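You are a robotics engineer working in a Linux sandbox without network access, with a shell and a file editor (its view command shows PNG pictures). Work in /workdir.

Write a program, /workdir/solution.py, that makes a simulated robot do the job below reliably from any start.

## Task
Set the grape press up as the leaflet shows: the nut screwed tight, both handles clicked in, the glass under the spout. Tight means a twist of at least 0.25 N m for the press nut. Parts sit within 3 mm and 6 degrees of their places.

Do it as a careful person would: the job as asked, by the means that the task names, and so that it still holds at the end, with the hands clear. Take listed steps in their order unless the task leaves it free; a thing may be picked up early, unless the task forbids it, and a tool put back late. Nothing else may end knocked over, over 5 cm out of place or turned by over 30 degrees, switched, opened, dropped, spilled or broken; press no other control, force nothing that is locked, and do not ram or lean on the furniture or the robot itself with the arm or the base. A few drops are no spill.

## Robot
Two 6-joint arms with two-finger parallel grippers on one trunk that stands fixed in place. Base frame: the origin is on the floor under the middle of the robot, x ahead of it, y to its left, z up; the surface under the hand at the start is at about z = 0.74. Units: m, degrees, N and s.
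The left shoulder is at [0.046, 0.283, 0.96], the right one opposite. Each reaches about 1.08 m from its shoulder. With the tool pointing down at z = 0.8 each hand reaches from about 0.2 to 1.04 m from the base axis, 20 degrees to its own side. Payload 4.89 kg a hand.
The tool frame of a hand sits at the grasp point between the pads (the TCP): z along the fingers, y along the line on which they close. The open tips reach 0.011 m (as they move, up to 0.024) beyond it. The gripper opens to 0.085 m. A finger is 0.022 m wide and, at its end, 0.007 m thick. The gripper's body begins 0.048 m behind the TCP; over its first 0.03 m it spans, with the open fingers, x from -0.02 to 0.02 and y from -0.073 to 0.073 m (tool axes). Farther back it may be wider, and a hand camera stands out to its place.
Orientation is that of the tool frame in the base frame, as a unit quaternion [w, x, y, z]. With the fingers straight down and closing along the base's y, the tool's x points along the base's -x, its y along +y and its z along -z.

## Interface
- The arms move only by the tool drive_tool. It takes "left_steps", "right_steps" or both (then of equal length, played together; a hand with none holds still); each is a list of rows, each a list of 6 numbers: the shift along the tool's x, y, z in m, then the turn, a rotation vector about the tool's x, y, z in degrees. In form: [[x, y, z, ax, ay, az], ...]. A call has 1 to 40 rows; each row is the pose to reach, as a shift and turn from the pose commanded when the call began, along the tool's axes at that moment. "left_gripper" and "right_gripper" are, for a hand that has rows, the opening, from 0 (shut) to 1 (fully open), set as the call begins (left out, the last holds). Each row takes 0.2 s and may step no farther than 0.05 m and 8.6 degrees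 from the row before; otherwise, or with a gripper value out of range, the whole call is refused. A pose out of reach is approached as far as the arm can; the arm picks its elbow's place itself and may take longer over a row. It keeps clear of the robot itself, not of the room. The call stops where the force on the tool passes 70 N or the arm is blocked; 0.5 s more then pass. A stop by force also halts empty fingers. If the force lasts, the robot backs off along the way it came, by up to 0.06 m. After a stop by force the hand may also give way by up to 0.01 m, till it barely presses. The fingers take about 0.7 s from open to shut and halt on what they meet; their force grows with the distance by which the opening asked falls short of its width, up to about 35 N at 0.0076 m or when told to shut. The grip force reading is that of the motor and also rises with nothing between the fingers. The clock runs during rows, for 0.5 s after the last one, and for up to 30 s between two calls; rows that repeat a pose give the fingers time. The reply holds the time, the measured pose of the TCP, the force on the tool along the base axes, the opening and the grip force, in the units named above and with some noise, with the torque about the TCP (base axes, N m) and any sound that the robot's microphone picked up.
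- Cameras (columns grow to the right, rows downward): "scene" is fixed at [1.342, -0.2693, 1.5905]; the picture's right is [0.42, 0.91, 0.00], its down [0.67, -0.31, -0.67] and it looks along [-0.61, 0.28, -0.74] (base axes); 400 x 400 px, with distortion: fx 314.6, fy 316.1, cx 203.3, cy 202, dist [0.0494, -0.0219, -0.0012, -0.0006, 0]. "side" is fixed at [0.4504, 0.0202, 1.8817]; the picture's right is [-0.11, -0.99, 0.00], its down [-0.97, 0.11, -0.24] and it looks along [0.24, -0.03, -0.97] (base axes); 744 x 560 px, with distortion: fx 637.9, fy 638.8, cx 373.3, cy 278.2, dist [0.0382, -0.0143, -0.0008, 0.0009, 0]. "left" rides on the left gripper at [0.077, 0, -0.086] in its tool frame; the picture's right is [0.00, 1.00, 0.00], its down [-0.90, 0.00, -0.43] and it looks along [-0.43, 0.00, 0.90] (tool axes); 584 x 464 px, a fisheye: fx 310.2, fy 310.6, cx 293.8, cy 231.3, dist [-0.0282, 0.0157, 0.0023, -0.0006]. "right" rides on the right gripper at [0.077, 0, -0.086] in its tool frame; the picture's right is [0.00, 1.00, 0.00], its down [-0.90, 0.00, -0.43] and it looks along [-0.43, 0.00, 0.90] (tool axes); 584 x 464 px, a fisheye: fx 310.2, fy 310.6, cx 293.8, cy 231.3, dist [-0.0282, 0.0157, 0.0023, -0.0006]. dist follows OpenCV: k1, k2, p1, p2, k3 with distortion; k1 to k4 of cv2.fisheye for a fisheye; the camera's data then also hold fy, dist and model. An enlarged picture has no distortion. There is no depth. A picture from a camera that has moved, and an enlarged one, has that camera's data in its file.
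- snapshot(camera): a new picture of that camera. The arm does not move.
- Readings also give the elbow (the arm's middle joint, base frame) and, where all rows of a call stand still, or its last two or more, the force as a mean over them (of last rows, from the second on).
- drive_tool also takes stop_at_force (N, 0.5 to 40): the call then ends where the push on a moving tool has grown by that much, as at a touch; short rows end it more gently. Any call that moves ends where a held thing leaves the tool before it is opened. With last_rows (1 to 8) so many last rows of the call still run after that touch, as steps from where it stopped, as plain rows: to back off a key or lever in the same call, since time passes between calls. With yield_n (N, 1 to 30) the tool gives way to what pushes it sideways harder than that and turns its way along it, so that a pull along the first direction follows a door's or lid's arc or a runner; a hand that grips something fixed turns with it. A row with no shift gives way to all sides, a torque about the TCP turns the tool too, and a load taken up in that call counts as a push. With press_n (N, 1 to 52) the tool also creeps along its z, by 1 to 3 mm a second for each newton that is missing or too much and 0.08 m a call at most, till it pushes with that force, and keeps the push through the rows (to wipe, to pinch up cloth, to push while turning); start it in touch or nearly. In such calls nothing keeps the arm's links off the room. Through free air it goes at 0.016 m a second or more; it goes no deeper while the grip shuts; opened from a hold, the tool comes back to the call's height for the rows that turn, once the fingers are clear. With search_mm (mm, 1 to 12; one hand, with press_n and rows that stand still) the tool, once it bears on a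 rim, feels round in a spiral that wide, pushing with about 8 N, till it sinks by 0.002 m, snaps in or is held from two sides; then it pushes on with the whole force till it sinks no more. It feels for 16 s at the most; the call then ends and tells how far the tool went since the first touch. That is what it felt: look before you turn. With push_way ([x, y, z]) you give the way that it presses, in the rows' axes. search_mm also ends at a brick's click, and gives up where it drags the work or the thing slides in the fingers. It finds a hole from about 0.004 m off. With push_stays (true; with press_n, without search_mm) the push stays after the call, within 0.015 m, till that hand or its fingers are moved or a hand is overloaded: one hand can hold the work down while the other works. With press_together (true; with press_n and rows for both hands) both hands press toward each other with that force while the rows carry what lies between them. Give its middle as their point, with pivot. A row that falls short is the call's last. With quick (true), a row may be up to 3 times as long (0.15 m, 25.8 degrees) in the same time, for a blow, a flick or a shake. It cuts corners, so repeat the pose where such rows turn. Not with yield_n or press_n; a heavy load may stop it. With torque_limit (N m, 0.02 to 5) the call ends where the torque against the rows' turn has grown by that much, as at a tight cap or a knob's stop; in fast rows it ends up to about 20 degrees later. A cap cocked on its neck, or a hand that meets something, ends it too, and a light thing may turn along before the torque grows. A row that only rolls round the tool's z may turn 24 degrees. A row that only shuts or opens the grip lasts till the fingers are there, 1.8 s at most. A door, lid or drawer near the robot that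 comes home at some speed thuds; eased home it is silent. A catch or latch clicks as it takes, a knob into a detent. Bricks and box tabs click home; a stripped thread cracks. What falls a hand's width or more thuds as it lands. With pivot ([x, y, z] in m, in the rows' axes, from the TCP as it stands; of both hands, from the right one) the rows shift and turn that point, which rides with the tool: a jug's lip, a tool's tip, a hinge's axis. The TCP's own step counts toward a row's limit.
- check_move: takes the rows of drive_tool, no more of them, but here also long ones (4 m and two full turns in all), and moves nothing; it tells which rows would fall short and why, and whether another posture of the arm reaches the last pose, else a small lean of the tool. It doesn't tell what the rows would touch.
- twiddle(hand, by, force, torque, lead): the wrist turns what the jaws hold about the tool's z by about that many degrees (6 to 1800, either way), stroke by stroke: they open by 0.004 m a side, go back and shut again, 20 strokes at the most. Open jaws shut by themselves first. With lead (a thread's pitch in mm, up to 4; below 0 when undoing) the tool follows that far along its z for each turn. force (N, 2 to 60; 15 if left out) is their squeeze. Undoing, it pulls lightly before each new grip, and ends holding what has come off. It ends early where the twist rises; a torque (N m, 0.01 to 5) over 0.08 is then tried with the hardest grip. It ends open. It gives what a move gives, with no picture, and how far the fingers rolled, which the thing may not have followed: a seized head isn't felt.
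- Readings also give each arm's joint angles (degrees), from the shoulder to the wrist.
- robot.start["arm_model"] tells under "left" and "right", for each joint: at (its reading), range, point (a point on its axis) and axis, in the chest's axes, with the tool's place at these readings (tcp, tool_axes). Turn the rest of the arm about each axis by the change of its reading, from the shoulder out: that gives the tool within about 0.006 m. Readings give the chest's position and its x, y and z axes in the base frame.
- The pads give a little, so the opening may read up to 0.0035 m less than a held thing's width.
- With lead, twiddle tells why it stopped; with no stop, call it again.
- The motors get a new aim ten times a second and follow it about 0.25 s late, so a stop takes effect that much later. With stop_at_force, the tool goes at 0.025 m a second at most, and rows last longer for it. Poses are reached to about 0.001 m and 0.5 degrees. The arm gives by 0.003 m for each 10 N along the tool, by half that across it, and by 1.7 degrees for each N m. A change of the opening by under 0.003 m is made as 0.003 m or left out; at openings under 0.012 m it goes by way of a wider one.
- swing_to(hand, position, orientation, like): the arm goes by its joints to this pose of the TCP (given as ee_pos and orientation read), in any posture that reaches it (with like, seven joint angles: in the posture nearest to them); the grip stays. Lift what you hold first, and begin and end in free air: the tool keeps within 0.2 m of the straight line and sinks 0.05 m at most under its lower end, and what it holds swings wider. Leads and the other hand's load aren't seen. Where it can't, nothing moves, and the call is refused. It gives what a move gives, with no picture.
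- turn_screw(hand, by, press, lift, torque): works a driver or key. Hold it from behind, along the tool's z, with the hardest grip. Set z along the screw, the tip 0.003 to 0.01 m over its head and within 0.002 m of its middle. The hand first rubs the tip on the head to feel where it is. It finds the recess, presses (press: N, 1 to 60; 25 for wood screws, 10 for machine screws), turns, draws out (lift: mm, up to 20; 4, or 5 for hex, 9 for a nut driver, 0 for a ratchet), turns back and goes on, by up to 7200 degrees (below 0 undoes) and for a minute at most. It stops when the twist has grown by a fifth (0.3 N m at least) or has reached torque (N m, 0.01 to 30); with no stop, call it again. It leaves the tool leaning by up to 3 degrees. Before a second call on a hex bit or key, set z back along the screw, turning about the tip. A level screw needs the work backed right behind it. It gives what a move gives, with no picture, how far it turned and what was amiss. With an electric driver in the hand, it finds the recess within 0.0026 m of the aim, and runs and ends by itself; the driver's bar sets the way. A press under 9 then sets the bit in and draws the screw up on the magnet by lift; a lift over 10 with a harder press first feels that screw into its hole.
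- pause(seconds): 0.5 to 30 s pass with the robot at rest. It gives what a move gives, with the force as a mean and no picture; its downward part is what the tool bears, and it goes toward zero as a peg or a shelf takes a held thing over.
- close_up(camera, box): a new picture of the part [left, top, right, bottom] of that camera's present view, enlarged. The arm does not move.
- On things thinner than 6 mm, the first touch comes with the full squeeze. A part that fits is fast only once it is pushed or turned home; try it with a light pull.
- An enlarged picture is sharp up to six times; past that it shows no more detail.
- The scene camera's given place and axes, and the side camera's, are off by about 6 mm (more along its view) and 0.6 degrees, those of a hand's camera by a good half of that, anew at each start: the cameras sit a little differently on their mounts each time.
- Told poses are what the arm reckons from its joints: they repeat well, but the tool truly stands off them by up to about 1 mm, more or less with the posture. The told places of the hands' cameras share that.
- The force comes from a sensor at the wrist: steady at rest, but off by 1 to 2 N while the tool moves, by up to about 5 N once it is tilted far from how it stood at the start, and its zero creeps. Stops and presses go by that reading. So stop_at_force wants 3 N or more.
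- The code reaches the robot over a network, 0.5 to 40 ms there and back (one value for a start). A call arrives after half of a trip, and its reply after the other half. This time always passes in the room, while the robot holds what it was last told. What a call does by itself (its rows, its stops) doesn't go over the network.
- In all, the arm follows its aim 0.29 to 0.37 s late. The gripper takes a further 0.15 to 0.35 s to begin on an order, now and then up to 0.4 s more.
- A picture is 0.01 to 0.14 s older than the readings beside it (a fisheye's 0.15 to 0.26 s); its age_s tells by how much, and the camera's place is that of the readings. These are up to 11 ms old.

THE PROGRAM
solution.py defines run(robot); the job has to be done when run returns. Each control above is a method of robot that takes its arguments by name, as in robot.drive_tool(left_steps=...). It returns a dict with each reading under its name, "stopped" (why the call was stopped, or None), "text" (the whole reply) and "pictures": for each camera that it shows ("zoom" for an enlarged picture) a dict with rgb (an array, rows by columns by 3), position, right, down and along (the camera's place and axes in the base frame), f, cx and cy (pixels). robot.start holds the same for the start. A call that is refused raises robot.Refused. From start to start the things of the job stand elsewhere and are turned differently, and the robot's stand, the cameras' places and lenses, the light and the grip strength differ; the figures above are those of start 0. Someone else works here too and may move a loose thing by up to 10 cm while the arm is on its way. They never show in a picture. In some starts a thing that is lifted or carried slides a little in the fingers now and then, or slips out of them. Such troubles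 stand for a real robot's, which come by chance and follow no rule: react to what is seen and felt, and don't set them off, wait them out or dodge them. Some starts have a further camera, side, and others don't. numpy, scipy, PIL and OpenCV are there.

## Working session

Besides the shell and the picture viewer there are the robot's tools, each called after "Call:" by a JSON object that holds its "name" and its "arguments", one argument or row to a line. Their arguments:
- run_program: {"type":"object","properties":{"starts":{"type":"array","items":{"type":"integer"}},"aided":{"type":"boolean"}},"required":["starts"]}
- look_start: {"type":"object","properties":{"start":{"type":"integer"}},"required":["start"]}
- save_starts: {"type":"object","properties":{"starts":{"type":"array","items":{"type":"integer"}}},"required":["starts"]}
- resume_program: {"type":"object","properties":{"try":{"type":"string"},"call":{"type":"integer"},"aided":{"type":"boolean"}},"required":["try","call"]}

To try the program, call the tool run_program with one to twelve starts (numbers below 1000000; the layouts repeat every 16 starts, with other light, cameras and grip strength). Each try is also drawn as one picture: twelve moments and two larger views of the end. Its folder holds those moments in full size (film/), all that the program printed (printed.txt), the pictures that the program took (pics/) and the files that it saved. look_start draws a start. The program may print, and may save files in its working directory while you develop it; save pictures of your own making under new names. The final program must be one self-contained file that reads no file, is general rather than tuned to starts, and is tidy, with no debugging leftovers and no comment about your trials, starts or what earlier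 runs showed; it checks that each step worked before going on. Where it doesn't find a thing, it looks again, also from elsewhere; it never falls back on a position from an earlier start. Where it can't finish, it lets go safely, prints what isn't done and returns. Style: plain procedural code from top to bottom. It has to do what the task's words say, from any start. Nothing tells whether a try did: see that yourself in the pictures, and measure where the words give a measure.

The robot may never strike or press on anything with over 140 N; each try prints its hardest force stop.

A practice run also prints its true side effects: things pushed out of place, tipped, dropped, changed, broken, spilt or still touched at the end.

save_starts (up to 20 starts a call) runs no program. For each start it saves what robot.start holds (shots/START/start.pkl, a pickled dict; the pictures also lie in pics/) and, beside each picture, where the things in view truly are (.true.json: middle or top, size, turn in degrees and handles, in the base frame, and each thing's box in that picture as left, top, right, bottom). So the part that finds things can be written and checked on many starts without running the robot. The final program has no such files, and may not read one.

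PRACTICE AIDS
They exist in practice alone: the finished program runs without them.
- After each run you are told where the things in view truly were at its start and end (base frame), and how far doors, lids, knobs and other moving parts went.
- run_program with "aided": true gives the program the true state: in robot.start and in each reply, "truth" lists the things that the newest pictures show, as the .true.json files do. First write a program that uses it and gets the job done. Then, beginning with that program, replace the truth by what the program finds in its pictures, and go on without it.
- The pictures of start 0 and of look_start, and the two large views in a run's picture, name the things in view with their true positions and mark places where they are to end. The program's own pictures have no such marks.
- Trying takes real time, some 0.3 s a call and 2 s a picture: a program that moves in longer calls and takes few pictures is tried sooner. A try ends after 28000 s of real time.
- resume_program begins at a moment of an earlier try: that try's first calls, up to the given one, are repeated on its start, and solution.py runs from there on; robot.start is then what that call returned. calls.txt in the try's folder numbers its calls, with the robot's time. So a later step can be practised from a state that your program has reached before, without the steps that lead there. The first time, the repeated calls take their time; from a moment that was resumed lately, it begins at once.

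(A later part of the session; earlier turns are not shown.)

```bash
cd /workdir && cat src/10_head* src/35_kinds* src/45_search*; cat ed.py; cat lg.py; cat chk.py; ls runs
```

```text
"""Set up the grape press as its leaflet shows.

Every part is known as a small mesh. Its pose is found by matching the mesh's edges with enlarged
pictures of the hand cameras, which are first calibrated on the press itself. Lengths are in metres,
except in the part drawings, which are in millimetres. A pose is a 4 x 4 matrix.
"""
from collections import Counter
from functools import cache, partial
from itertools import islice, product

import cv2
import numpy as np
from scipy.spatial.transform import Rotation

MM = 0.001
X, Y, UP = np.eye(3)


class Record:
    """A bundle of named values."""

    def __init__(self, **values):
        vars(self).update(values)


def changed(record, **values):
    return Record(**{**vars(record), **values})


# ---------------------------------------------------------------- poses

def turn(vector):
    """The rotation matrix of a rotation vector in degrees."""
    return Rotation.from_rotvec(np.array(vector, float), degrees=True).as_matrix()


def turn_vector(matrix):
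    return Rotation.from_matrix(matrix).as_rotvec(degrees=True)


def frame(place=(0, 0, 0), axes=None):
    pose = np.eye(4)
    pose[:3, 3] = place
    if axes is not None:
        pose[:3, :3] = axes
    return pose


def shift(x=0.0, y=0.0, z=0.0):
    return frame((x, y, z))


def spin(x=0.0, y=0.0, z=0.0):
    return frame(axes=turn((x, y, z)))


def raised(pose, height):
    return shift(z=height) @ pose


def inverse(pose):
    return frame(-pose[:3, :3].T @ pose[:3, 3], pose[:3, :3].T)


def apply(pose, points):
    return np.asarray(points) @ pose[:3, :3].T + pose[:3, 3]


def unit(vector):
    return vector / np.maximum(np.linalg.norm(vector, axis=-1, keepdims=True), 1e-12)


def angle_between(a, b):
    return float(np.degrees(np.arccos(np.clip(unit(a) @ unit(b), -1, 1))))


def heading(vector):
    return float(np.degrees(np.arctan2(vector[1], vector[0])))


def swing(a, b):
    """The smallest rotation that takes direction a to direction b."""
    return turn(unit(np.cross(a, b)) * angle_between(a, b))


def nudged(pose, step):
    """The pose shifted by step[:3] and turned about its own origin by step[3:] (radians)."""
    return frame(pose[:3, 3] + step[:3], turn(np.degrees(step[3:])) @ pose[:3, :3])


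def difference(pose, start):
    """The step that nudges start into pose."""
    return np.r_[pose[:3, 3] - start[:3, 3], np.radians(turn_vector(pose[:3, :3] @ start[:3, :3].T))]


# ---------------------------------------------------------------- kinds of things

def make_grips(point, closing, approach, width, bites, pitches, slides=(0,), cost=0):
    """Ways to hold a part round a point (mm). The fingers' foremost corners go a bite beyond that point,
    are pitched about the closing direction, and may slide along the part."""
    grips = []
    along = np.cross(closing, approach)
    for bite, pitch, slide, side in product(bites, pitches, slides, BOTH):
        way, slope = turn(closing * pitch) @ approach, np.radians(max(abs(pitch), 0.01))
        chord = (min(bite / np.tan(slope), 22 / np.cos(slope) - bite * np.tan(slope)) - bite * np.tan(slope)) / 2
        tips = (point + (slide + np.sign(pitch) * (11 * np.cos(slope) - chord)) * along
                + (bite - 11 * np.sin(slope)) * approach)
        axes = np.array([np.cross(side * closing, way), side * closing, way]).T
        grips.append(Record(pose=frame(tips * MM - way * tip_reach(width * MM), axes), width=width * MM, shallow=bite < 3,
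                            cost=cost + abs(pitch) / 25 + abs(slide) / 16 + (max(bites) - bite) / 8))
    return grips


def rolled_over(height, x=0, y=0):
    """A turn about a level axis at this height (mm)."""
    return shift(z=height * MM) @ spin(x, y) @ shift(z=-height * MM)


def make_kind(name, model, count=1, rests=((0, 0, 0, 360),), leans=(), twins=(), least=0.5, ways=1, grips=()):
    """A sort of thing. A rest is a usual way of lying: turns about x and y, and the range of headings to try;
    tumbles are all the others. Twins are turns after which it looks much the same; in so many ways about its z
    it is the same. It counts as seen where at least that share of its edges is borne out."""
    tumbles = [(tilt * np.cos(way), tilt * np.sin(way), 0, 360) for tilt in np.arange(0, 181, 20)
               for way in np.linspace(0, 2 * np.pi / ways, int(17 * np.sin(np.radians(tilt)) / ways) + 1, endpoint=False)]
    return Record(name=name, model=model, count=count, rests=rests, tumbles=tumbles, leans=leans, twins=twins,
                  least=least, grips=grips, alike=[spin(z=360 * k / ways) for k in range(ways)])


ROUND = (0, 0, 0, 1)
OBLONG = (0, 0, 0, 180)
LYING = (0, 90, 0, 360)
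PRESS_KIND = make_kind("press", PRESS, least=0.3)
LEAFLET_KIND = make_kind("leaflet", LEAFLET, 1, [(0, 0, -30, 30)], least=0.4)
BOARD_KIND = make_kind("parts board", BOARD, 2, [OBLONG], least=0.25)
STAND_KIND = make_kind("stand", STAND, 2, [ROUND])
HOLDER_KIND = make_kind("grate's holder", HOLDER, 1, [OBLONG], least=0.45)
GRATE_KIND = make_kind(
    "grate", GRATE, 1, [LYING], (10,), least=0.42, ways=2,
    grips=make_grips((0, 0, 31), Y, -UP, 18, (7,), (0, 10, 20, 30))
    + make_grips((2, 0, 32), Y, -X, 18, (2.8,), (0, -30, -45), cost=2)
    + make_grips((1.3, 0, 8), Y, -X, 28, (1.6,), (0, 30, 45), cost=3))
HALF_KIND = make_kind(
    "half round board", HALF_BOARD, 2, [(0, 0, 0, 360), (0, 180, 0, 360)], (10, 20), [rolled_over(6, y=180)],
    grips=make_grips((0, 26.75, 22), Y, -UP, 18, (4, 7), (0, 15, -15, 25, -25, 35, -35), (0, 10, -10, 20, -20))
    + make_grips((0, 26.75, 22), Y, -UP, 18, (7,), (50, -50), (0, 15, -15, 30, -30))
    + make_grips((0, 30.3, 4), Y, UP, 52, (6,), (0, 25, -25, 45, -45), cost=2)
    + make_grips((0, 48, 6), UP, -Y, 12, (6,), (0, 35, -35), (0, 18, -18), cost=3)
    + make_grips((0, 10, 6), UP, Y, 12, (5,), (0, 35, -35), (30, -30), cost=2)
    + [grip for side in BOTH for grip in make_grips((49 * side, 12, 6), UP, -side * X, 12, (6, 12), (0, 35, -35), cost=3)])
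BLOCK_KIND = make_kind(
    "notched block", BLOCK, 4, [OBLONG], (10,), [spin(x=90 * k) for k in (1, 2, 3)], least=0.45, ways=2,
    grips=make_grips((0, 0, 4), Y, -UP, 18, (4, 9), (0, 15, 25, 35, 45), (0, -10, -20, -30))
    + make_grips((0, 0, 9), Y, -UP, 18, (4.5, 12), (0, 25, -25), (0, -40), cost=2)
    + make_grips((0, 9, 0), UP, -Y, 18, (4.5, 12), (0, 30, -30), (0, 41, -41), cost=2)
    + make_grips((0, 0, -9), Y, UP, 18, (4.5, 12), (0, 30, -30), (0, 41), cost=2))
PLATE_KIND = make_kind(
    "thrust plate", PLATE, 1, [ROUND, (180, 0, 0, 1)], (9, 17), [rolled_over(3, x=180)], least=0.45, ways=18,
    grips=make_grips((0, 0, 14), Y, -UP, 32, (5,), (0, 15, 30))
    + make_grips((0, 0, 3), Y, UP, 80, (6,), (0, 25, 45), cost=2)
    + make_grips((32, 0, 3), UP, -X, 6, (6,), (0,), cost=3))
NUT_KIND = make_kind(
    "nut", NUT, 1, [OBLONG, (90, 0, 0, 360)], (12, 25), [rolled_over(13, x=180)], ways=2,
    grips=make_grips((0, 0, 14), Y, -UP, 30.4, (8,), (0, 12, 24))
    + make_grips((0, 0, 18), Y, -UP, 30.4, (4,), (0, 24), cost=1)
    + make_grips((0, 0, 5), Y, UP, 30.4, (4,), (0, 24, 40), cost=2)
    + make_grips((48, 0, 12), Y, UP, 19, (6,), (0, 30, -30), cost=3)
    + make_grips((48, 0, 14), Y, -UP, 19, (10,), (0, 30, -30), cost=6)
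    + [grip for side in BOTH for grip in make_grips((48, 0, 13), UP, side * Y, 18, (6,), (0, 30, -30), cost=3)])
HANDLE_KIND = make_kind(
    "handle", HANDLE, 2, [LYING], (18,), [spin(x=180)], least=0.42, ways=24,
    grips=make_grips((0, 0, 12), Y, -X, 19, (6.5,), (-30, -45, -60), cost=-1)
    + make_grips((0, 0, 12), Y, -UP, 19, (8,), (0, 20))
    + make_grips((0, 0, 12), Y, -X, 19, (6.5,), (0, 20), cost=2)
    + make_grips((0, 0, -1), UP, -X, 54, (6,), (0,), (0, 7, -7), cost=3)
    + make_grips((0, 0, -12), Y, -X, 16, (5,), (0, 30), (0, -7), cost=4))
GLASS_KIND = make_kind(
    "glass", GLASS, 1, [ROUND, (0, 86, 0, 360)], (12, 25), [rolled_over(26, x=180)], least=0.38, ways=18,
    grips=make_grips((0, 0, 44), Y, -UP, 53, (14,), (0, 8, 15, 30, 45))
    + make_grips((0, 0, 44), Y, -UP, 53, (7,), (4, 11), cost=2)
    + make_grips((0, 0, 38), Y, -X, 52, (8,), (0, -30, -45), cost=2)
    + make_grips((0, 0, 8), Y, UP, 48, (10,), (0, 25, 45), cost=2))
PART_KINDS = (GRATE_KIND, HALF_KIND, BLOCK_KIND, PLATE_KIND, NUT_KIND, HANDLE_KIND, GLASS_KIND)
SEARCH_ORDER = (HALF_KIND, PLATE_KIND, NUT_KIND, STAND_KIND, HOLDER_KIND, BLOCK_KIND, HANDLE_KIND, GLASS_KIND, GRATE_KIND)
# ---------------------------------------------------------------- searching pictures for things

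BINS = 8
LEVEL = 0.005


def thin_edges(view, mask):
    """The pixels on a picture's edges, the edges' directions there and their strengths from 0 to 1."""
    dx, dy = view.dx.astype(np.float32), view.dy.astype(np.float32)
    xx, xy, yy = (cv2.GaussianBlur((a * b).sum(2), (0, 0), 1.0) for a, b in ((dx, dx), (dx, dy), (dy, dy)))
    size = np.hypot(xx - yy, 2 * xy) ** 0.5
    angle = 0.5 * np.arctan2(2 * xy, xx - yy)
    normal = np.dstack([np.cos(angle), np.sin(angle)])
    pixels = np.indices(size.shape, np.float32)[::-1].transpose(1, 2, 0)
    beside = np.maximum(*(cv2.remap(size, pixels + side * normal, None, cv2.INTER_LINEAR) for side in BOTH))
    around = cv2.dilate(size, np.ones((9, 9), np.uint8))
    keep = (mask > 0) & (size >= beside) & (size > 0.6 * view.floor) & (size > 0.3 * around)
    return pixels[keep], normal[keep][:, ::-1] * (1, -1), size[keep] ** 2 / (size[keep] ** 2 + (1.5 * view.floor) ** 2)


def on_long_line(pixels, tangents, length):
    """Which of these edge pixels line up with more than so many others."""
    long = np.zeros(len(pixels), bool)
    for angle in np.radians(np.arange(0, 180, 0.4)):
        normal = np.array([np.cos(angle), np.sin(angle)])
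        along = np.flatnonzero(np.abs(tangents @ normal) < 0.15)
        lane = (pixels[along] @ normal + 1000).astype(int)
        counts = np.convolve(np.bincount(lane, minlength=1), (1, 1, 1), "same")
        long[along[counts[lane] > length]] = True
    return long


def open_ground(view, covers):
    """A mask of the pixels that neither the fingers nor these sets of triangles cover."""
    mask = np.zeros(view.size[::-1], np.uint8)
    mask[4:-4, 4:-4] = 1
    for triangles in [view.screens, *covers]:
        ahead = (apply(inverse(view.camera), triangles)[..., 2] > 0.02).all(1)
        for corners in project(view, triangles[ahead]).astype(np.int32):
            cv2.fillConvexPoly(mask, corners, 0)
    return cv2.erode(mask, np.ones((7, 7), np.uint8))


def level_edges(view, mask, floor, longest):
    """A view's edge pixels with their strengths and the bins of their directions, taken as level.
    Straight edges over the longest length hardly count."""
    pixels, tangents, strength = thin_edges(view, mask)
    if longest:
        strength[on_long_line(pixels, tangents, longest * view.f / (view.camera[2, 3] - floor))] *= 0.3
    way = on_level(view, pixels + tangents, floor) - on_level(view, pixels, floor)
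    return pixels, strength, np.arctan2(way[:, 1], way[:, 0]) * BINS / np.pi


def edge_volume(views, low, high, cell, covers=(), longest=None):
    """How well the views agree on a level edge, by height, direction and place within a box."""
    shape = np.ceil((high - low)[:2] / cell).astype(int)
    heights = np.arange(low[2], high[2] + LEVEL, LEVEL)
    places = np.indices(shape).transpose(1, 2, 0) * cell + low[:2]
    masks = [open_ground(view, covers) for view in views]
    edges = [level_edges(view, mask, low[2], longest) for view, mask in zip(views, masks)]
    volume = Record(marks=np.zeros((len(heights), BINS, *shape), np.uint16), low=low, cell=cell)
    for level, height in enumerate(heights):
        total, seen = np.zeros((BINS, *shape), np.float32), np.zeros(shape, np.float32)
        for view, mask, (pixels, strength, bins) in zip(views, masks, edges):
            cells = np.round((on_level(view, pixels, height) - low)[:, :2] / cell).astype(int)
            inside = ((cells >= 0) & (cells < shape)).all(1)
            marks = np.zeros((BINS, *shape), np.float32)
            for near in (np.floor(bins), np.floor(bins) + 1):
                share = strength * np.minimum(1.4 * (1 - np.abs(bins - near)), 1)
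                np.maximum.at(marks, (near[inside].astype(int) % BINS, *cells[inside].T), share[inside].astype(np.float32))
            marks = np.array([np.minimum(2.2 * cv2.GaussianBlur(mark, (0, 0), 1.0), 1) for mark in marks])
            total += np.maximum(marks - 0.5 * np.roll(marks, BINS // 2, 0), 0)
            at = project(view, np.dstack([places, np.full(shape, height)])).astype(np.float32)
            seen += cv2.remap(mask, at, None, cv2.INTER_NEAREST)
        volume.marks[level] = 200 * total / (seen + 0.4)
    return volume


def top_outline(model, axes, count):
    """Points and directions on the edges that the model, turned so, shows from above: so many that run
    lengthwise, then as many that run crosswise."""
    above = Record(camera=frame((0, 0, 3), turn((180, 0, 0))), f=8000, centre=np.array([1000, 1000]),
                   size=np.array([2000, 2000]), screens=np.zeros((0, 3, 3)))
    points, directions = edge_points(above, model, frame(axes=axes), 2000)
    runs = np.abs(directions @ axes.T)
    lengthwise = runs[:, :2].argmax(1) == np.ptp(model.corners @ axes[:2].T, axis=0).argmax()
    groups = [np.flatnonzero(group & (runs[:, 2] < 0.7)) for group in (lengthwise, ~lengthwise)]
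    groups = [group if len(group) else np.arange(len(points)) for group in groups]
    chosen = np.concatenate([group[np.linspace(0, len(group) - 1, count).astype(int)] for group in groups])
    return points[chosen], directions[chosen]


def footprint(volume, model, pose, scale):
    """The outline in the volume's cells of the model at this pose, scaled about its middle."""
    corners = apply(pose, model.middle + scale * (model.corners - model.middle))
    return cv2.convexHull(np.round((corners - volume.low)[:, 1::-1] / volume.cell).astype(np.int32))


def direction_bins(ways):
    return np.round(np.arctan2(ways[..., 1], ways[..., 0]) * BINS / np.pi).astype(int) % BINS


def resting(model, axes, spot):
    """The pose in which a model, turned so, rests with its middle over a spot."""
    return frame(spot - axes @ model.middle * (1, 1, 0) - (model.corners @ axes[2]).min() * UP, axes)


def best_matches(volume, kind, rest, floors, count):
    """The poses of a kind, lying in this rest at one of the floors' heights or leaning, that match the volume best."""
    levels, _, rows, columns = volume.marks.shape
    border = int(2 * kind.model.radius / volume.cell) + 2
    marks = np.pad(volume.marks, ((0, 0), (0, 0), (border, border + 1), (border, 0))).reshape(levels, BINS, -1)
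    width = columns + border
    best, winner, poses = np.zeros(rows * width, np.uint16), np.zeros(rows * width, np.uint16), []
    lying, yaws = turn((*rest[:2], 0)), np.arange(*rest[2:], np.degrees(1.7 * volume.cell / kind.model.radius))
    leans = [(np.eye(3), floor) for floor in floors]
    leans += [(turn((0, 0, way)) @ turn((lean, 0, 0)) @ turn((0, 0, -way)), min(floors))
              for lean in kind.leans for way in range(0, 360, 45) if rest in kind.rests]
    points, directions = top_outline(kind.model, lying, 32)
    for yaw, (lean, floor) in product(yaws, leans):
        axes = turn((0, 0, yaw)) @ lean @ lying
        pose = resting(kind.model, axes, floor * UP)
        at, way = apply(pose, points), directions @ axes.T
        offsets = (np.round(at[:, :2] / volume.cell).astype(int) + border) @ (width, 1)
        heights = np.round((at[:, 2] - volume.low[2]) / LEVEL).astype(int)
        bins = direction_bins(way)
        sums = np.zeros((2, rows * width), np.uint16)
        for k in np.flatnonzero((heights >= 0) & (heights < levels)):
            sums[k // 32] += marks[heights[k], bins[k], offsets[k]:offsets[k] + rows * width]
        score = sums[0] + np.minimum(*sums)
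        winner[score > best] = len(poses)
        np.maximum(best, score, out=best)
        poses.append(pose)
    best, winner = best.reshape(rows, width)[:, :columns].copy(), winner.reshape(rows, width)
    matches = []
    for _ in range(count):
        row, column = np.unravel_index(best.argmax(), best.shape)
        matches.append(shift(*(volume.low[:2] + volume.cell * np.array([row, column]))) @ poses[winner[row, column]])
        cv2.fillConvexPoly(best, footprint(volume, kind.model, matches[-1], 0.6 if kind.model.radius < 0.1 else 0.1), 0)
        cv2.circle(best, (int(column), int(row)), 4, 0, -1)
    return matches


def slanting_matches(view, kind, spots, covers):
    """The poses of a kind, lying on one of the spots, that match a single view from the side best."""
    pixels, tangents, strength = thin_edges(view, open_ground(view, covers))
    marks, middle, matches = np.zeros((BINS, *view.size), np.float32), spots.mean(0), []
    marks[direction_bins(tangents), pixels[:, 0].astype(int), pixels[:, 1].astype(int)] = strength
    marks = np.maximum(marks, 0.6 * np.maximum(np.roll(marks, 1, 0), np.roll(marks, -1, 0)))
    marks = np.array([cv2.GaussianBlur(cv2.dilate(mark, np.ones((5, 5))), (0, 0), 1.5) for mark in marks])
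    for axes in [turn((0, 0, yaw)) @ turn((*rest[:2], 0)) for rest in kind.rests for yaw in range(*rest[2:], 8)]:
        pose = resting(kind.model, axes, middle)
        points, directions = edge_points(view, kind.model, pose, 80)
        at = apply(pose, points) + (spots - middle)[:, None]
        bins = direction_bins(project(view, at + 1e-4 * directions @ axes.T) - project(view, at))
        columns, rows = np.clip(project(view, at).round().astype(int), 0, view.size - 1).transpose(2, 0, 1)
        scores = marks[bins, columns, rows].mean(1)
        matches.append((scores.max(), shift(*(spots[scores.argmax()] - middle)) @ pose))
    return [pose for _, pose in sorted(matches, key=lambda match: -match[0])[:8]]


def erase(volume, thing):
    """Take a thing's own edges out of the volume."""
    volume.marks *= cv2.fillConvexPoly(np.ones(volume.marks.shape[2:], np.uint8), footprint(volume, thing.model, thing.pose, 1), 0)


def views_of(views, model, pose):
    return [view for view in views if in_picture(view, project(view, apply(pose, model.middle)), -20).any()
            or model.radius > 0.1]


def best_fit(views, kind, start, reach, twins=(), level=False):
    """The thing of this kind near start, tried also after the twins' turns. With level, its height and lean stay."""
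    spread = (5, 5, 0.02, 0.05, 0.05, 10) if level else (5, 5, 5, 10, 10, 10) if kind.leans else (9, 9, 1, 0.2, 0.2, 5)
    views = views_of(views, kind.model, start)
    poses = [fit_pose(views, kind.model, start @ twin, reach, spread) for twin in [np.eye(4), *twins]]
    pose = max(poses, key=lambda pose: evidence(views, kind.model, pose)) if twins else poses[0]
    return Record(kind=kind, model=kind.model, pose=pose, support=support(views, kind.model, pose))


def sift(views, kind, matches, reach, count, others, trust):
    """Up to count things of a kind, near these matches, that the views bear out and that don't run into the others.
    Less is made of a part that no two views show whole, and of one that isn't fully trusted."""
    fits = [best_fit(views, kind, match, reach) for match in matches]
    fits += [best_fit(views, kind, raised(fit.pose, BOARD_HEIGHT), reach) for fit in fits
             if kind.grips and any(overlap(fit, other) for other in others if other.model in (BOARD, PRESS))]
    fits = [best_fit(views, kind, fit.pose, reach, kind.twins) if kind.twins else fit
            for fit in fits if fit.support > 0.6 * kind.least]
    for fit in fits:
        corners = apply(fit.pose, kind.model.corners)
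        whole = sum(in_picture(view, project(view, corners)).all() for view in views)
        fit.support *= trust(fit) * ((0.6, 0.85, 1)[min(whole, 2)] if kind.grips else 1)
    found = []
    for thing in sorted(fits, key=lambda thing: -thing.support):
        if len(found) < count and thing.support > kind.least and not any(
                overlap(thing, other) for other in [*others, *found]):
            found.append(thing)
    return found


def pick_out(views, volume, kind, floors, count, others, trust=lambda thing: 1, tumbled=False):
    """Up to count things of a kind that stand on one of the floors in this volume."""
    matches = [match for rest in [*kind.rests, *kind.tumbles * tumbled]
               for match in best_matches(volume, kind, rest, floors, 8 + 4 * count if rest in kind.rests else 2)]
    return sift(views, kind, matches, 2 * volume.cell, count, others, trust)


def overlap(thing, other):
    """Whether a good share of the thing lies within the other's box."""
    local = apply(inverse(other.pose) @ thing.pose, thing.model.skin)
    inside = np.min([depth_outside(bulk, apply(inverse(bulk.pose), local)) for bulk in other.model.bulks], 0)
    return (inside < (2 * MM if other.model is thing.model else -2 * MM)).mean() > 0.2
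def full(p): return p if '/' in p or '.' in p else f'/workdir/src/{p}.py'
def sub(path, a, b, n=1):
    path=full(path); s=open(path).read(); assert s.count(a)>=1, (path,a); open(path,'w').write(s.replace(a,b) if n==0 else s.replace(a,b,n))
def cut(path, start, end, new):
    """replace from start up to (not including) end; end None = to the end of the file"""
    path=full(path); s=open(path).read(); i=s.index(start); j=len(s) if end is None else s.index(end,i+1); open(path,'w').write(s[:i]+new+s[j:])
import sys,re
for r in sys.argv[1:]:
    L=open(f'runs/{r}/log.txt').read().split('\n');print('=====',r)
    pic=''
    for l in L:
        m=re.match(r'   \(pic (\d+)',l)
        if m: pic=m.group(1)
        if l.startswith(('Setback','The ','Not done','Traceback','put down','search','HARNESS','found on')) or 'SLID' in l or 'Error' in l or 'heard' in l and 'snap' not in l: print(pic,l[:170])
    print(([l for l in L if l.startswith('== STATE')] or ['no state'])[-1])
"""names used but never defined"""
import ast,builtins,sys,symtable
src=open(sys.argv[1] if len(sys.argv)>1 else 'solution.py').read()
top=symtable.symtable(src,'s','exec');defined={s.get_name() for s in top.get_symbols() if s.is_assigned() or s.is_imported()}|set(dir(builtins))
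used=set()
def walk(t):
    for s in t.get_symbols():
        if s.is_referenced() and (s.is_global() or t is top):
            used.add(s.get_name())
            if s.get_name() not in defined: print('undefined',s.get_name(),'in',t.get_name())
        if t is not top and s.is_local() and s.get_name() in defined-set(dir(builtins)) and '-v' in sys.argv: print('shadow',s.get_name(),'in',t.get_name())
        if t is not top and s.is_local() and not s.is_referenced() and s.get_name()!='_' and not t.get_children() and '-v' in sys.argv: print('unused local',s.get_name(),'in',t.get_name())
    for c in t.get_children(): walk(c)
walk(top)
print('unused:',sorted(defined-set(dir(builtins))-used))
002_start0
003_start0
004_start0
005_start0
006_start0
007_start0
008_start0
008_start6
009_start0
009_start1
009_start2
009_start3
009_start4
009_start5
009_start6
009_start7
010_start10
010_start11
010_start12
010_start13
010_start14
010_start15
010_start8
010_start9
011_start0
011_start1
011_start2
011_start6
012_start0
013_start0
014_start0
015_start0
016_start0
016_start1
016_start2
016_start3
017_start0
018_start0
019_start16
019_start17
019_start18
019_start19
019_start20
019_start21
019_start22
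019_start23
020_start24
020_start25
020_start26
020_start27
020_start28
020_start29
021_start0
022_start0
023_start34
023_start35
023_start36
023_start37
023_start38
023_start39
023_start41
023_start43
023_start45
023_start46
023_start47
023_start48
024_start50
024_start51
024_start52
024_start54
024_start55
024_start56
024_start57
024_start61
025_start1
025_start13
025_start2
025_start6
025_start7
025_start9
026_start100
026_start101
026_start102
026_start103
026_start104
026_start105
026_start106
026_start107
026_start108
026_start109
026_start110
026_start111
027_start112
027_start113
027_start114
027_start115
027_start116
027_start117
027_start118
027_start119
027_start120
027_start121
027_start122
027_start124
028_start123
028_start125
028_start126
028_start127
028_start128
028_start129
028_start130
028_start131
028_start132
028_start133
028_start140
028_start156
029_start134
029_start135
029_start137
029_start138
030_start141
030_start142
030_start143
030_start144
030_start145
030_start146
030_start147
030_start148
030_start149
030_start150
030_start151
030_start152
031_start160
031_start161
031_start162
031_start163
031_start164
031_start165
031_start166
031_start167
031_start168
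031_start169
031_start170
031_start171
032_start163
033_start106
033_start120
033_start133
033_start140
033_start152
033_start163
034_start172
034_start173
034_start174
034_start175
034_start176
034_start177
034_start178
034_start179
034_start180
034_start181
034_start182
034_start183
```

```bash
cd /workdir && grep -n "grate\|Setback\|Not done" runs/034_start182/log.txt | cut -c1-200 | head -70; cat x_dev.py; cat x_s1.py; cat off.py; cat src/40_fit.py
```

```text
47:found grate's holder [ 736.5 -262.6  751.8] yaw 90.4 tilt 0.0 0.63
60:refit grate [ 736.6 -261.   752.2] yaw 90.1 tilt 1.4 0.51 [0.45 0.49]
69:Setback: the grate has slipped out of the fingers
79:found on the press grate [760.  201.9 871.7] yaw 39.0 tilt 96.0 0.43
82:refit grate [763.1 205.5 868.5] yaw 160.5 tilt 89.7 0.14 [0.13 0.15]
87:found grate [731.3 -70.5 753.2] yaw 101.9 tilt 84.8 0.74
90:refit grate [731.1 -70.4 752.1] yaw 68.6 tilt 81.8 0.68 [0.52 0.75]
110:refit grate [729.5  42.6 818.3] yaw -89.0 tilt 1.8 0.5 [0.47 0.53]
111:SITS grate [-0.8 -0.1 -0.1] -1.7
241:Setback: the notched block has slipped out of the fingers
519:Setback: the glass has slipped out of the fingers
566:refit grate [729.2  42.6 818.1] yaw -91.9 tilt 1.4 0.36 [0.34 0.4 ]
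572:refit grate [729.2  42.1 818.5] yaw -91.3 tilt 1.6 0.36 [0.32 0.38 0.39 0.4 ]
573:refit grate [729.2  42.1 818.5] yaw -91.3 tilt 1.6 0.36 [0.32 0.38 0.39 0.4 ]
574:The grate isn't in its place.
588:found grate [618.9 249.9 777.8] yaw -91.4 tilt 116.6 0.59
591:refit grate [620.  248.9 776.6] yaw -99.2 tilt 114.7 0.04 [0.03 0.04]
596:found grate [834.3 -22.1 790.3] yaw 50.7 tilt 177.3 0.48
599:refit grate [837.8 -22.5 791.9] yaw 45.2 tilt 168.9 0.05 [0.04 0.05]
604:found grate [742.3  72.3 778.6] yaw -95.7 tilt 140.5 0.44
607:refit grate [743.6  72.6 778.7] yaw -98.3 tilt 140.2 0.04 [0.04 0.04]
611:found grate [ 880.  -184.2  768.4] yaw 89.1 tilt 99.7 0.62
614:refit grate [ 881.5 -186.4  763.6] yaw 96.7 tilt 105.0 0.06 [0.05 0.07]
619:found grate [1052.2 -427.2  773.5] yaw 89.9 tilt 145.0 0.61
622:refit grate [1049.1 -430.1  775.8] yaw 76.9 tilt 147.3 0.05 [0.04 0.04]
623:Setback: no loose grate is to be seen
629:found grate [ 900.1 -682.5  765.9] yaw 89.3 tilt 116.9 0.64
632:refit grate [ 900.5 -681.6  764.2] yaw 89.7 tilt 114.4 0.04 [0.04 0.04]
637:found grate [ 745.6 -498.6  779. ] yaw 179.7 tilt 158.5 0.53
640:refit grate [ 745.6 -496.4  782.8] yaw -175.6 tilt 161.3 0.04 [0.03 0.05]
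679:refit grate [ 732.8 -260.   747.1] yaw 95.1 tilt 3.0 0.11 [0.11 0.12]
684:found grate [ 501.  -375.1  789. ] yaw -90.9 tilt 172.0 0.57
687:refit grate [ 505.3 -376.3  787.4] yaw -91.1 tilt 167.8 0.08 [0.04 0.12]
688:Setback: no loose grate is to be seen
694:found grate [ 439.  -644.7  785.2] yaw 89.2 tilt 142.4 0.61
697:refit grate [ 442.7 -648.4  780.5] yaw 91.0 tilt 144.7 0.08 [0.04 0.08]
702:found grate [ 654.7 -335.6  763. ] yaw -89.0 tilt 79.1 0.58
705:refit grate [ 654.  -334.3  756.1] yaw -94.7 tilt 79.0 0.03 [0.03 0.04]
710:found grate [637.8 -48.6 772.3] yaw -90.9 tilt 114.3 0.6
713:refit grate [636.  -43.2 772.5] yaw -101.7 tilt 112.6 0.04 [0.04 0.04]
718:found grate [898.7 137.3 784. ] yaw -174.1 tilt 137.5 0.49
720:refit grate [905.5 137.5 786. ] yaw 176.3 tilt 153.5 0.69 [0.69]
730:Setback: no loose grate is to be seen
788:refit grate [ 733.8 -261.2  745.5] yaw 88.7 tilt 4.0 0.09 [0.05 0.05 0.1  0.16]
793:found grate [ 585.1 -418.2  773.6] yaw -90.0 tilt 139.0 0.57
796:refit grate [ 584.6 -422.5  772.2] yaw -93.5 tilt 132.1 0.07 [0.06 0.07]
801:found grate [ 488.7 -685.7  767.8] yaw 89.7 tilt 102.8 0.53
804:refit grate [ 488.2 -687.7  767.7] yaw 71.3 tilt 115.2 0.05 [0.04 0.05]
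809:found grate [ 701.2 -359.5  750.7] yaw -89.8 tilt 78.6 0.54
812:refit grate [ 706.  -360.4  746.6] yaw -91.4 tilt 81.9 0.09 [0.05 0.13]
817:found grate [792.4 -84.5 785.5] yaw -91.7 tilt 143.3 0.68
818:Setback: no loose grate is to be seen
822:refit grate [790.3 -82.3 786.2] yaw -93.2 tilt 148.1 0.05 [0.05 0.05]
827:found grate [913.4 212.6 756.4] yaw 177.0 tilt 36.5 0.59
830:refit grate [920.2 210.5 757.8] yaw -164.7 tilt 48.9 0.05 [0.04 0.05]
871:refit grate [ 738.1 -260.3  747.6] yaw 87.9 tilt 5.8 0.1 [0.02 0.09 0.09 0.17]
876:found grate [ 765.6 -565.9  771.1] yaw 88.9 tilt 144.5 0.59
879:refit grate [ 767.3 -562.1  768.2] yaw 79.6 tilt 143.1 0.17 [0.03 0.27]
884:found grate [ 963.4 -595.1  785.5] yaw -176.3 tilt 141.0 0.57
885:Setback: no loose grate is to be seen
889:refit grate [ 960.6 -595.   782.1] yaw 171.7 tilt 141.9 0.12 [0.05 0.18]
894:found grate [ 731.8 -419.7  766.3] yaw 14.2 tilt 120.7 0.47
897:refit grate [ 731.1 -417.2  761.6] yaw 12.6 tilt 124.0 0.1 [0.04 0.14]
902:found grate [ 918.1 -210.9  764.3] yaw -89.8 tilt 122.1 0.58
905:refit grate [ 918.6 -210.4  757.5] yaw -91.6 tilt 116.3 0.14 [0.06 0.2 ]
910:found grate [998.7  57.2 754.2] yaw -93.8 tilt 101.0 0.69
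913:refit grate [1000.    57.4  754.5] yaw -93.4 tilt 98.2 0.21 [0.05 0.43]
948:Setback: no loose grate is to be seen
954:refit grate [ 737.9 -259.4  747.7] yaw 86.9 tilt 5.1 0.09 [0.04 0.06 0.07 0.16]
959:found grate [ 974.5 -447.7  740.5] yaw 179.8 tilt 35.9 0.52
import pickle, base64, zlib, time, traceback, io, types
np.set_printoptions(suppress=True, linewidth=200)
def show(pose): return '%s yaw %.1f tilt %.1f' % (np.round(pose[:3, 3] * 1000, 1), heading(pose[:3, 0]), angle_between(pose[:3, 2], UP))
def step_text(a, b): return '[%s]' % ' '.join('%.1f' % v for v in difference(a, b) * [1000, 1000, 1000, 57, 57, 57])
ALL_KINDS = {k.name: k for k in (PRESS_KIND, LEAFLET_KIND, BOARD_KIND) + SEARCH_ORDER}
DEV = Record(cap=1500, calls=0, pics=[], states={}, last_truth=None, t0=time.time())

say = print
LOG = open('log.txt', 'w')
def print(*a): say(*a, file=LOG, flush=True)

class Cap(BaseException): pass
class Proxy:
    def __init__(self, robot):
        self.real = robot; self.start = robot.start; self.Refused = robot.Refused
    def __getattr__(self, name):
        def call(**k):
            if DEV.calls > DEV.cap: raise Cap('call cap')
            r = getattr(self.real, name)(**k); DEV.calls += 1
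            extra = [l for l in r['text'].split('\n') if not l.startswith(('left_', 'right_', 'chest', 'time', 'truth', 'stopped')) and 'joints allow' not in l]
            if name == 'close_up':
                DEV.last_truth = r.get('truth')
            elif r.get('stopped') and 'as was asked' not in r['stopped'] or extra:
                print('   [%d %s: %s | %s]' % (DEV.calls, name, (r.get('stopped') or '').split('; the commanded')[0], extra))
            return r
        return call

plain_view = make_view
def make_view(picture):
    v = plain_view(picture); v.rgb = picture['rgb']; return v

plain_look = look
def look(arm, *a):
    v = plain_look(arm, *a); job = arm.job
    DEV.pics.append(dict(call=DEV.calls, jpg=cv2.imencode('.jpg', vars(v).pop('rgb'), [cv2.IMWRITE_JPEG_QUALITY, 98, cv2.IMWRITE_JPEG_SAMPLING_FACTOR, cv2.IMWRITE_JPEG_SAMPLING_FACTOR_444])[1], camera=v.camera, f=v.f, centre=v.centre, tool=v.tool, hand=arm.name, mount=arm.mount,
                         opening=arm.opening, truth=DEV.last_truth, held=arm.held.kind.name if arm.held else None, grasp=arm.grasp,
                         things=[(t.kind.name, t.pose) for t in job.things if t.kind and t.pose is not None]))
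    note = ''
    if arm.held and DEV.last_truth:
        pose = v.tool @ arm.grasp; c = apply(pose, arm.held.model.middle)
        t = min(DEV.last_truth, key=lambda t: np.linalg.norm(c - t['centre']))
        note = 'TRUE held off (tool axes) %s tilt %s (thought %.0f)' % (((t['centre'] - c) @ v.tool[:3, :3] * 1000).round(1), t['tilt'], angle_between(pose[:3, 2], UP))
    print('   (pic %d call %d t=%.0f)' % (len(DEV.pics) - 1, DEV.calls, job.reply['time']), note)
    return v

def registry():
    reg = {n: v for n, v in globals().items() if n.isupper() and n != 'DEV' and isinstance(v, Record) or isinstance(v, types.FunctionType)}
    reg['Record'] = Record
    for k in PART_KINDS: reg.update({'%s/%d' % (k.name, i): g for i, g in enumerate(k.grips)})
    return reg

def freeze(job, label):
    if label.startswith('setback') and 'RuntimeError' not in traceback.format_exc(): print(traceback.format_exc())
    names = {id(v): n for n, v in registry().items()}; names[id(job.robot)] = 'robot'
    f = io.BytesIO(); p = pickle.Pickler(f); p.persistent_id = lambda o: names.get(id(o))
    reply, job.reply = job.reply, {k: v for k, v in job.reply.items() if k not in ('pictures', 'truth')}
    p.dump(job); job.reply = reply
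    while label in DEV.states: label += 'x'
    DEV.states[label] = dict(calls=DEV.calls, job=f.getvalue()); print('== STATE', label, 'call', DEV.calls, 't', job.reply['time'], 'real', round(time.time() - DEV.t0), 'cpu', round(time.process_time()))
    pickle.dump(DEV.states, open('states.pkl', 'wb'))

def thaw(robot, st):
    reg = registry(); reg['robot'] = robot
    u = pickle.Unpickler(io.BytesIO(st['job'])); u.persistent_load = reg.__getitem__
    DEV.calls = st['calls']
    return u.load()

def run(robot):
    robot = Proxy(robot)
    try:
        job = thaw(robot, pickle.loads(zlib.decompress(base64.b64decode(STATE)))) if STATE else make_job(robot)
        script(job)
        say('open', len(open_seats(job)))
    except (Exception, Cap):
        print(traceback.format_exc()); say(traceback.format_exc()[-120:]); freeze(job, 'crash')
    finally:
        pickle.dump(DEV.pics, open('pics.pkl', 'wb'))
def final_truth(job):
    pic = job.robot.start['pictures']['scene']; h, w = pic['rgb'].shape[:2]
    T = job.robot.close_up(camera='scene', box=[0, 0, w - 1, h - 1]).get('truth')
    if not T: return
    press = [t for t in T if t['name'] == 'grape press'][0]
    believed = job.press.pose; c = apply(believed, (0.035, 0, 0))
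    print('FINAL press believed-true', ((c - press['centre'])[:2] * 1000).round(1), round((heading(believed[:3, 0]) - press['yaw'] + 180) % 360 - 180, 1))
    for t in sorted(T, key=lambda t: t['centre'][2]):
        if t is not press and 'board' != t['name'][-5:] or 'half' in t['name']:
            print('FINAL %-18s' % t['name'], (apply(inverse(believed), t['centre']) * 1000).round(1), 'yaw', round((t['yaw'] - heading(believed[:3, 0]) + 180) % 360 - 180), 'tilt', t['tilt'])

def script(job):
    say('checked', work(job))
    withdraw(job)
    final_truth(job)
import sys,pickle,time,glob
for f in sorted(glob.glob('/workdir/src/*.py')): exec(compile(open(f).read(),f,'exec'))
exec(open('/workdir/x_dev.py').read().replace("open('log.txt', 'w')","sys.stdout"))
def state(run,label): return thaw(Record(start=None),pickle.load(open(f'/workdir/runs/{run}/states.pkl','rb'))[label])
def V(p):
    v=make_view(dict(rgb=cv2.imdecode(p['jpg'],1),right=p['camera'][:3,0],down=p['camera'][:3,1],along=p['camera'][:3,2],position=p['camera'][:3,3],f=p['f'],cx=p['centre'][0],cy=p['centre'][1]))
    v.screens=apply(p['tool'],gripper(round(p['opening']/MM)).screens);v.p=p;return v
def pics(run): return pickle.load(open(f'/workdir/runs/{run}/pics.pkl','rb'))
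# ---------------------------------------------------------------- matching meshes with pictures

def camera_pose(picture):
    axes = np.array([picture["right"], picture["down"], picture["along"]]).T
    return frame(picture["position"], Rotation.from_matrix(axes).as_matrix())


def make_view(picture):
    """An enlarged picture with its camera and its sharp colour gradients."""
    rgb = picture["rgb"].astype(np.float32)
    sharp = cv2.GaussianBlur(rgb, (0, 0), 0.9) - cv2.GaussianBlur(rgb, (0, 0), 3.5)
    dx, dy = cv2.Sobel(sharp, cv2.CV_32F, 1, 0, scale=16), cv2.Sobel(sharp, cv2.CV_32F, 0, 1, scale=16)
    grain = float(np.percentile(np.sqrt((dx ** 2 + dy ** 2).sum(2))[::3, ::3], 35))
    return Record(size=np.array(rgb.shape[1::-1]), dx=dx.round().astype(np.int16), dy=dy.round().astype(np.int16),
                  floor=45 + 1.6 * grain, camera=camera_pose(picture), f=picture["f"],
                  centre=np.array([picture["cx"], picture["cy"]]), screens=np.zeros((0, 3, 3)))


def project(view, points):
    local = apply(inverse(view.camera), points)
    return local[..., :2] / np.maximum(local[..., 2:], 1e-3) * view.f + view.centre


def rays(view, pixels):
    flat = (np.asarray(pixels, float) - view.centre) / view.f
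    return np.concatenate([flat, np.ones(flat.shape[:-1] + (1,))], -1) @ view.camera[:3, :3].T


def on_level(view, pixels, height):
    """Where the rays through these pixels meet a level plane."""
    way, eye = rays(view, pixels), view.camera[:3, 3]
    return eye + way * (height - eye[2]) / np.minimum(way[..., 2:], -1e-3)


def in_picture(view, pixels, margin=3):
    return ((pixels > margin) & (pixels < view.size - 1 - margin)).all(-1)


def hidden(eye, points, triangles, slack=0.7 * MM):
    """Which points lie behind one of the triangles, seen from the eye."""
    triangles = triangles - eye
    a, b, c = triangles[:, 0], triangles[:, 1], triangles[:, 2]
    volume = (a * np.cross(b, c)).sum(1)
    front = volume < -1e-12
    if not front.any() or not len(points):
        return np.zeros(len(points), bool)
    way = (points - eye).astype(np.float32)
    u, v, w = (way @ (np.cross(p[front], q[front]) / volume[front, None]).T.astype(np.float32)
               for p, q in ((b, c), (c, a), (a, b)))
    limit = 1 + slack / np.linalg.norm(way, axis=1, keepdims=True)
    return ((np.minimum(np.minimum(u, v), w) >= 0) & (u + v + w > limit)).any(1)


def edge_points(view, model, pose, count):
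    """Evenly spread points on the model's visible edges, and their directions, in the model's frame."""
    eye = apply(inverse(pose), view.camera[:3, 3])
    sight = unit(eye - model.ends.mean(1))
    facing = (model.normals * sight[:, None]).sum(2) > 0
    shown = (facing[:, 0] != facing[:, 1]) | (model.crease & (facing[:, 0] | model.clear))
    ends = model.ends[shown]
    pixels = project(view, apply(pose, ends))
    framed = ((pixels.max(1) > 0) & (pixels.min(1) < view.size)).all(1)
    lengths = np.minimum(np.linalg.norm(pixels[:, 1] - pixels[:, 0], axis=1), 1000) * framed + 1e-6
    total = np.cumsum(lengths)
    count = int(min(count, total[-1] / 2.5)) + 1
    marks = (np.arange(count) + 0.5) * total[-1] / count
    which = np.searchsorted(total, marks)
    along = ends[which, 1] - ends[which, 0]
    points = ends[which, 1] - along * ((total[which] - marks) / lengths[which])[:, None]
    keep = in_picture(view, project(view, apply(pose, points)))
    if not model.clear:
        keep[keep] = ~hidden(eye, points[keep], model.triangles)
    keep[keep] = ~hidden(view.camera[:3, 3], apply(pose, points[keep]), view.screens)
    return points[keep], unit(along[keep])


def edge_search(view, pose, points, directions, reach):
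    """The picture's edges across each point: their offsets in pixels and strengths from 0 to 1."""
    pixels = project(view, apply(pose, points))
    tangent = unit(project(view, apply(pose, points + directions * 1e-4)) - pixels)
    normal = tangent[:, ::-1] * (1, -1)
    steps = np.arange(-reach - 1, reach + 2)
    line = pixels[:, None] + steps[None, :, None] * normal[:, None]
    dx = dy = 0
    for slide in (-2.2, 0, 2.2):
        at = (line + slide * tangent[:, None]).astype(np.float32)
        dx = dx + cv2.remap(view.dx, at, None, cv2.INTER_LINEAR) / np.float32(3)
        dy = dy + cv2.remap(view.dy, at, None, cv2.INTER_LINEAR) / np.float32(3)
    nx, ny = normal.T.astype(np.float32)[:, :, None, None]
    across = np.sqrt(((dx * nx + dy * ny) ** 2).sum(2))
    askew = np.sqrt(((dx * ny - dy * nx) ** 2).sum(2))
    before, middle, after = across[:, :-2], across[:, 1:-1], across[:, 2:]
    around = cv2.dilate(across, np.ones((1, 9), np.uint8))[:, 1:-1]
    peak = (middle >= before) & (middle > after) & (middle > 0.25 * around)
    offsets = steps[1:-1] + np.clip(0.5 * (before - after) / np.minimum(before + after - 2 * middle, -1e-6), -0.5, 0.5)
    clean = np.maximum(middle - 1.5 * askew[:, 1:-1], 0)
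    strength = peak * clean ** 2 / (clean ** 2 + view.floor ** 2) * np.sqrt(middle / (around + 1e-6))
    return pixels, normal, offsets, strength


def edge_pull(view, pose, points, found, blur):
    """How far, how surely and by what motion each point is drawn to the edges found near it."""
    pixels, normal, offsets, strength = found
    world = apply(pose, points)
    gap = offsets - ((project(view, world) - pixels) * normal).sum(1)[:, None]
    share = strength * np.exp(-0.5 * (gap / blur) ** 2)
    total = share.sum(1)
    local = apply(inverse(view.camera), world)
    slope = np.c_[normal, -(normal * local[:, :2]).sum(1) / local[:, 2]] * view.f / local[:, 2:]
    push = slope @ view.camera[:3, :3].T
    by_pose = np.c_[push, np.cross(world - pose[:3, 3], push)]
    by_camera = -np.c_[slope, np.cross(local, slope)]
    return (share * gap).sum(1) / (total + 1e-9), total / (total + 0.25), np.c_[by_pose, by_camera]


def blur_stages(views, pose, reach):
    """Ever smaller blurs (in pixels), beginning with one that bridges an error of reach."""
    scale = sum(view.f / np.linalg.norm(view.camera[:3, 3] - pose[:3, 3]) for view in views) / max(len(views), 1)
    first = max(reach * scale * 0.6, 1.5)
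    return np.geomspace(first, 1.0, int(np.ceil(np.log(first) / np.log(1.9))) + 1)


def fit_pose(views, model, start, reach, spread=(20, 20, 20, 30, 30, 30), count=260, calibrate=False):
    """The pose near start at which the model's edges lie on those of the views.

    spread tells how far start may be off along and about the frame's axes, in mm and degrees.
    With calibrate, the views' camera is moved on its mount as well.
    """
    spread = np.r_[spread, (8, 8, 8, 1, 1, 1) if calibrate else np.full(6, 1e-4)]
    stiffness = 1 / (spread * np.tile([MM] * 3 + [np.radians(1)] * 3, 2)) ** 2
    pose = start
    for blur in blur_stages(views, start, reach):
        seen = []
        for view in views:
            points, directions = edge_points(view, model, pose, count)
            if len(points) > 5:
                seen.append((view, points, edge_search(view, pose, points, directions, int(2.5 * blur) + 3)))
        for _ in range(6):
            matrix, side = np.diag(stiffness), -stiffness * np.r_[difference(pose, start), np.zeros(6)]
            for view, points, found in seen:
                gap, weight, slopes = edge_pull(view, pose, points, found, blur)
                weighted = slopes.T * weight * 40 / (260 * blur ** 2)
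                matrix, side = matrix + weighted @ slopes, side + weighted @ gap
            step = 1.3 * np.linalg.solve(matrix, side)
            pose = nudged(pose, step[:6])
            for view in views if calibrate else ():
                view.camera = view.camera @ nudged(np.eye(4), step[6:])
    return pose


def edge_marks(views, model, pose, count, slack):
    """For points on the model's visible edges: how well the views bear them out (0 to 1), and their directions."""
    marks, lines = np.zeros(0), np.zeros((0, 3))
    for view in views:
        points, directions = edge_points(view, model, pose, count)
        if len(points) > 5:
            _, _, offsets, strength = edge_search(view, pose, points, directions, 5)
            marks = np.r_[marks, (strength * np.exp(-0.5 * (offsets / slack) ** 2)).max(1)]
            lines = np.r_[lines, directions]
    return marks, lines


def evidence(views, model, pose):
    """The length of the edges that the views bear out, less some for those that they don't."""
    return (edge_marks(views, model, pose, 3000, 1.6)[0] - 0.3).sum()


def support(views, model, pose, count=300, slack=1.3):
    """The share of the model's visible edges that the views bear out, for the direction in which it is least."""
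    marks, lines = edge_marks(views, model, pose, count, slack)
    across = np.eye(3) - lines[:, :, None] * lines[:, None]
    borne = np.tensordot(marks, across, 1) + 3 * np.eye(3) * marks.sum() / (len(marks) + 1)
    weakest = np.linalg.eigvals(np.linalg.solve(across.sum(0) + 3 * np.eye(3), borne)).real.min()
    return float(weakest * min(len(marks) / 60, 1))
```

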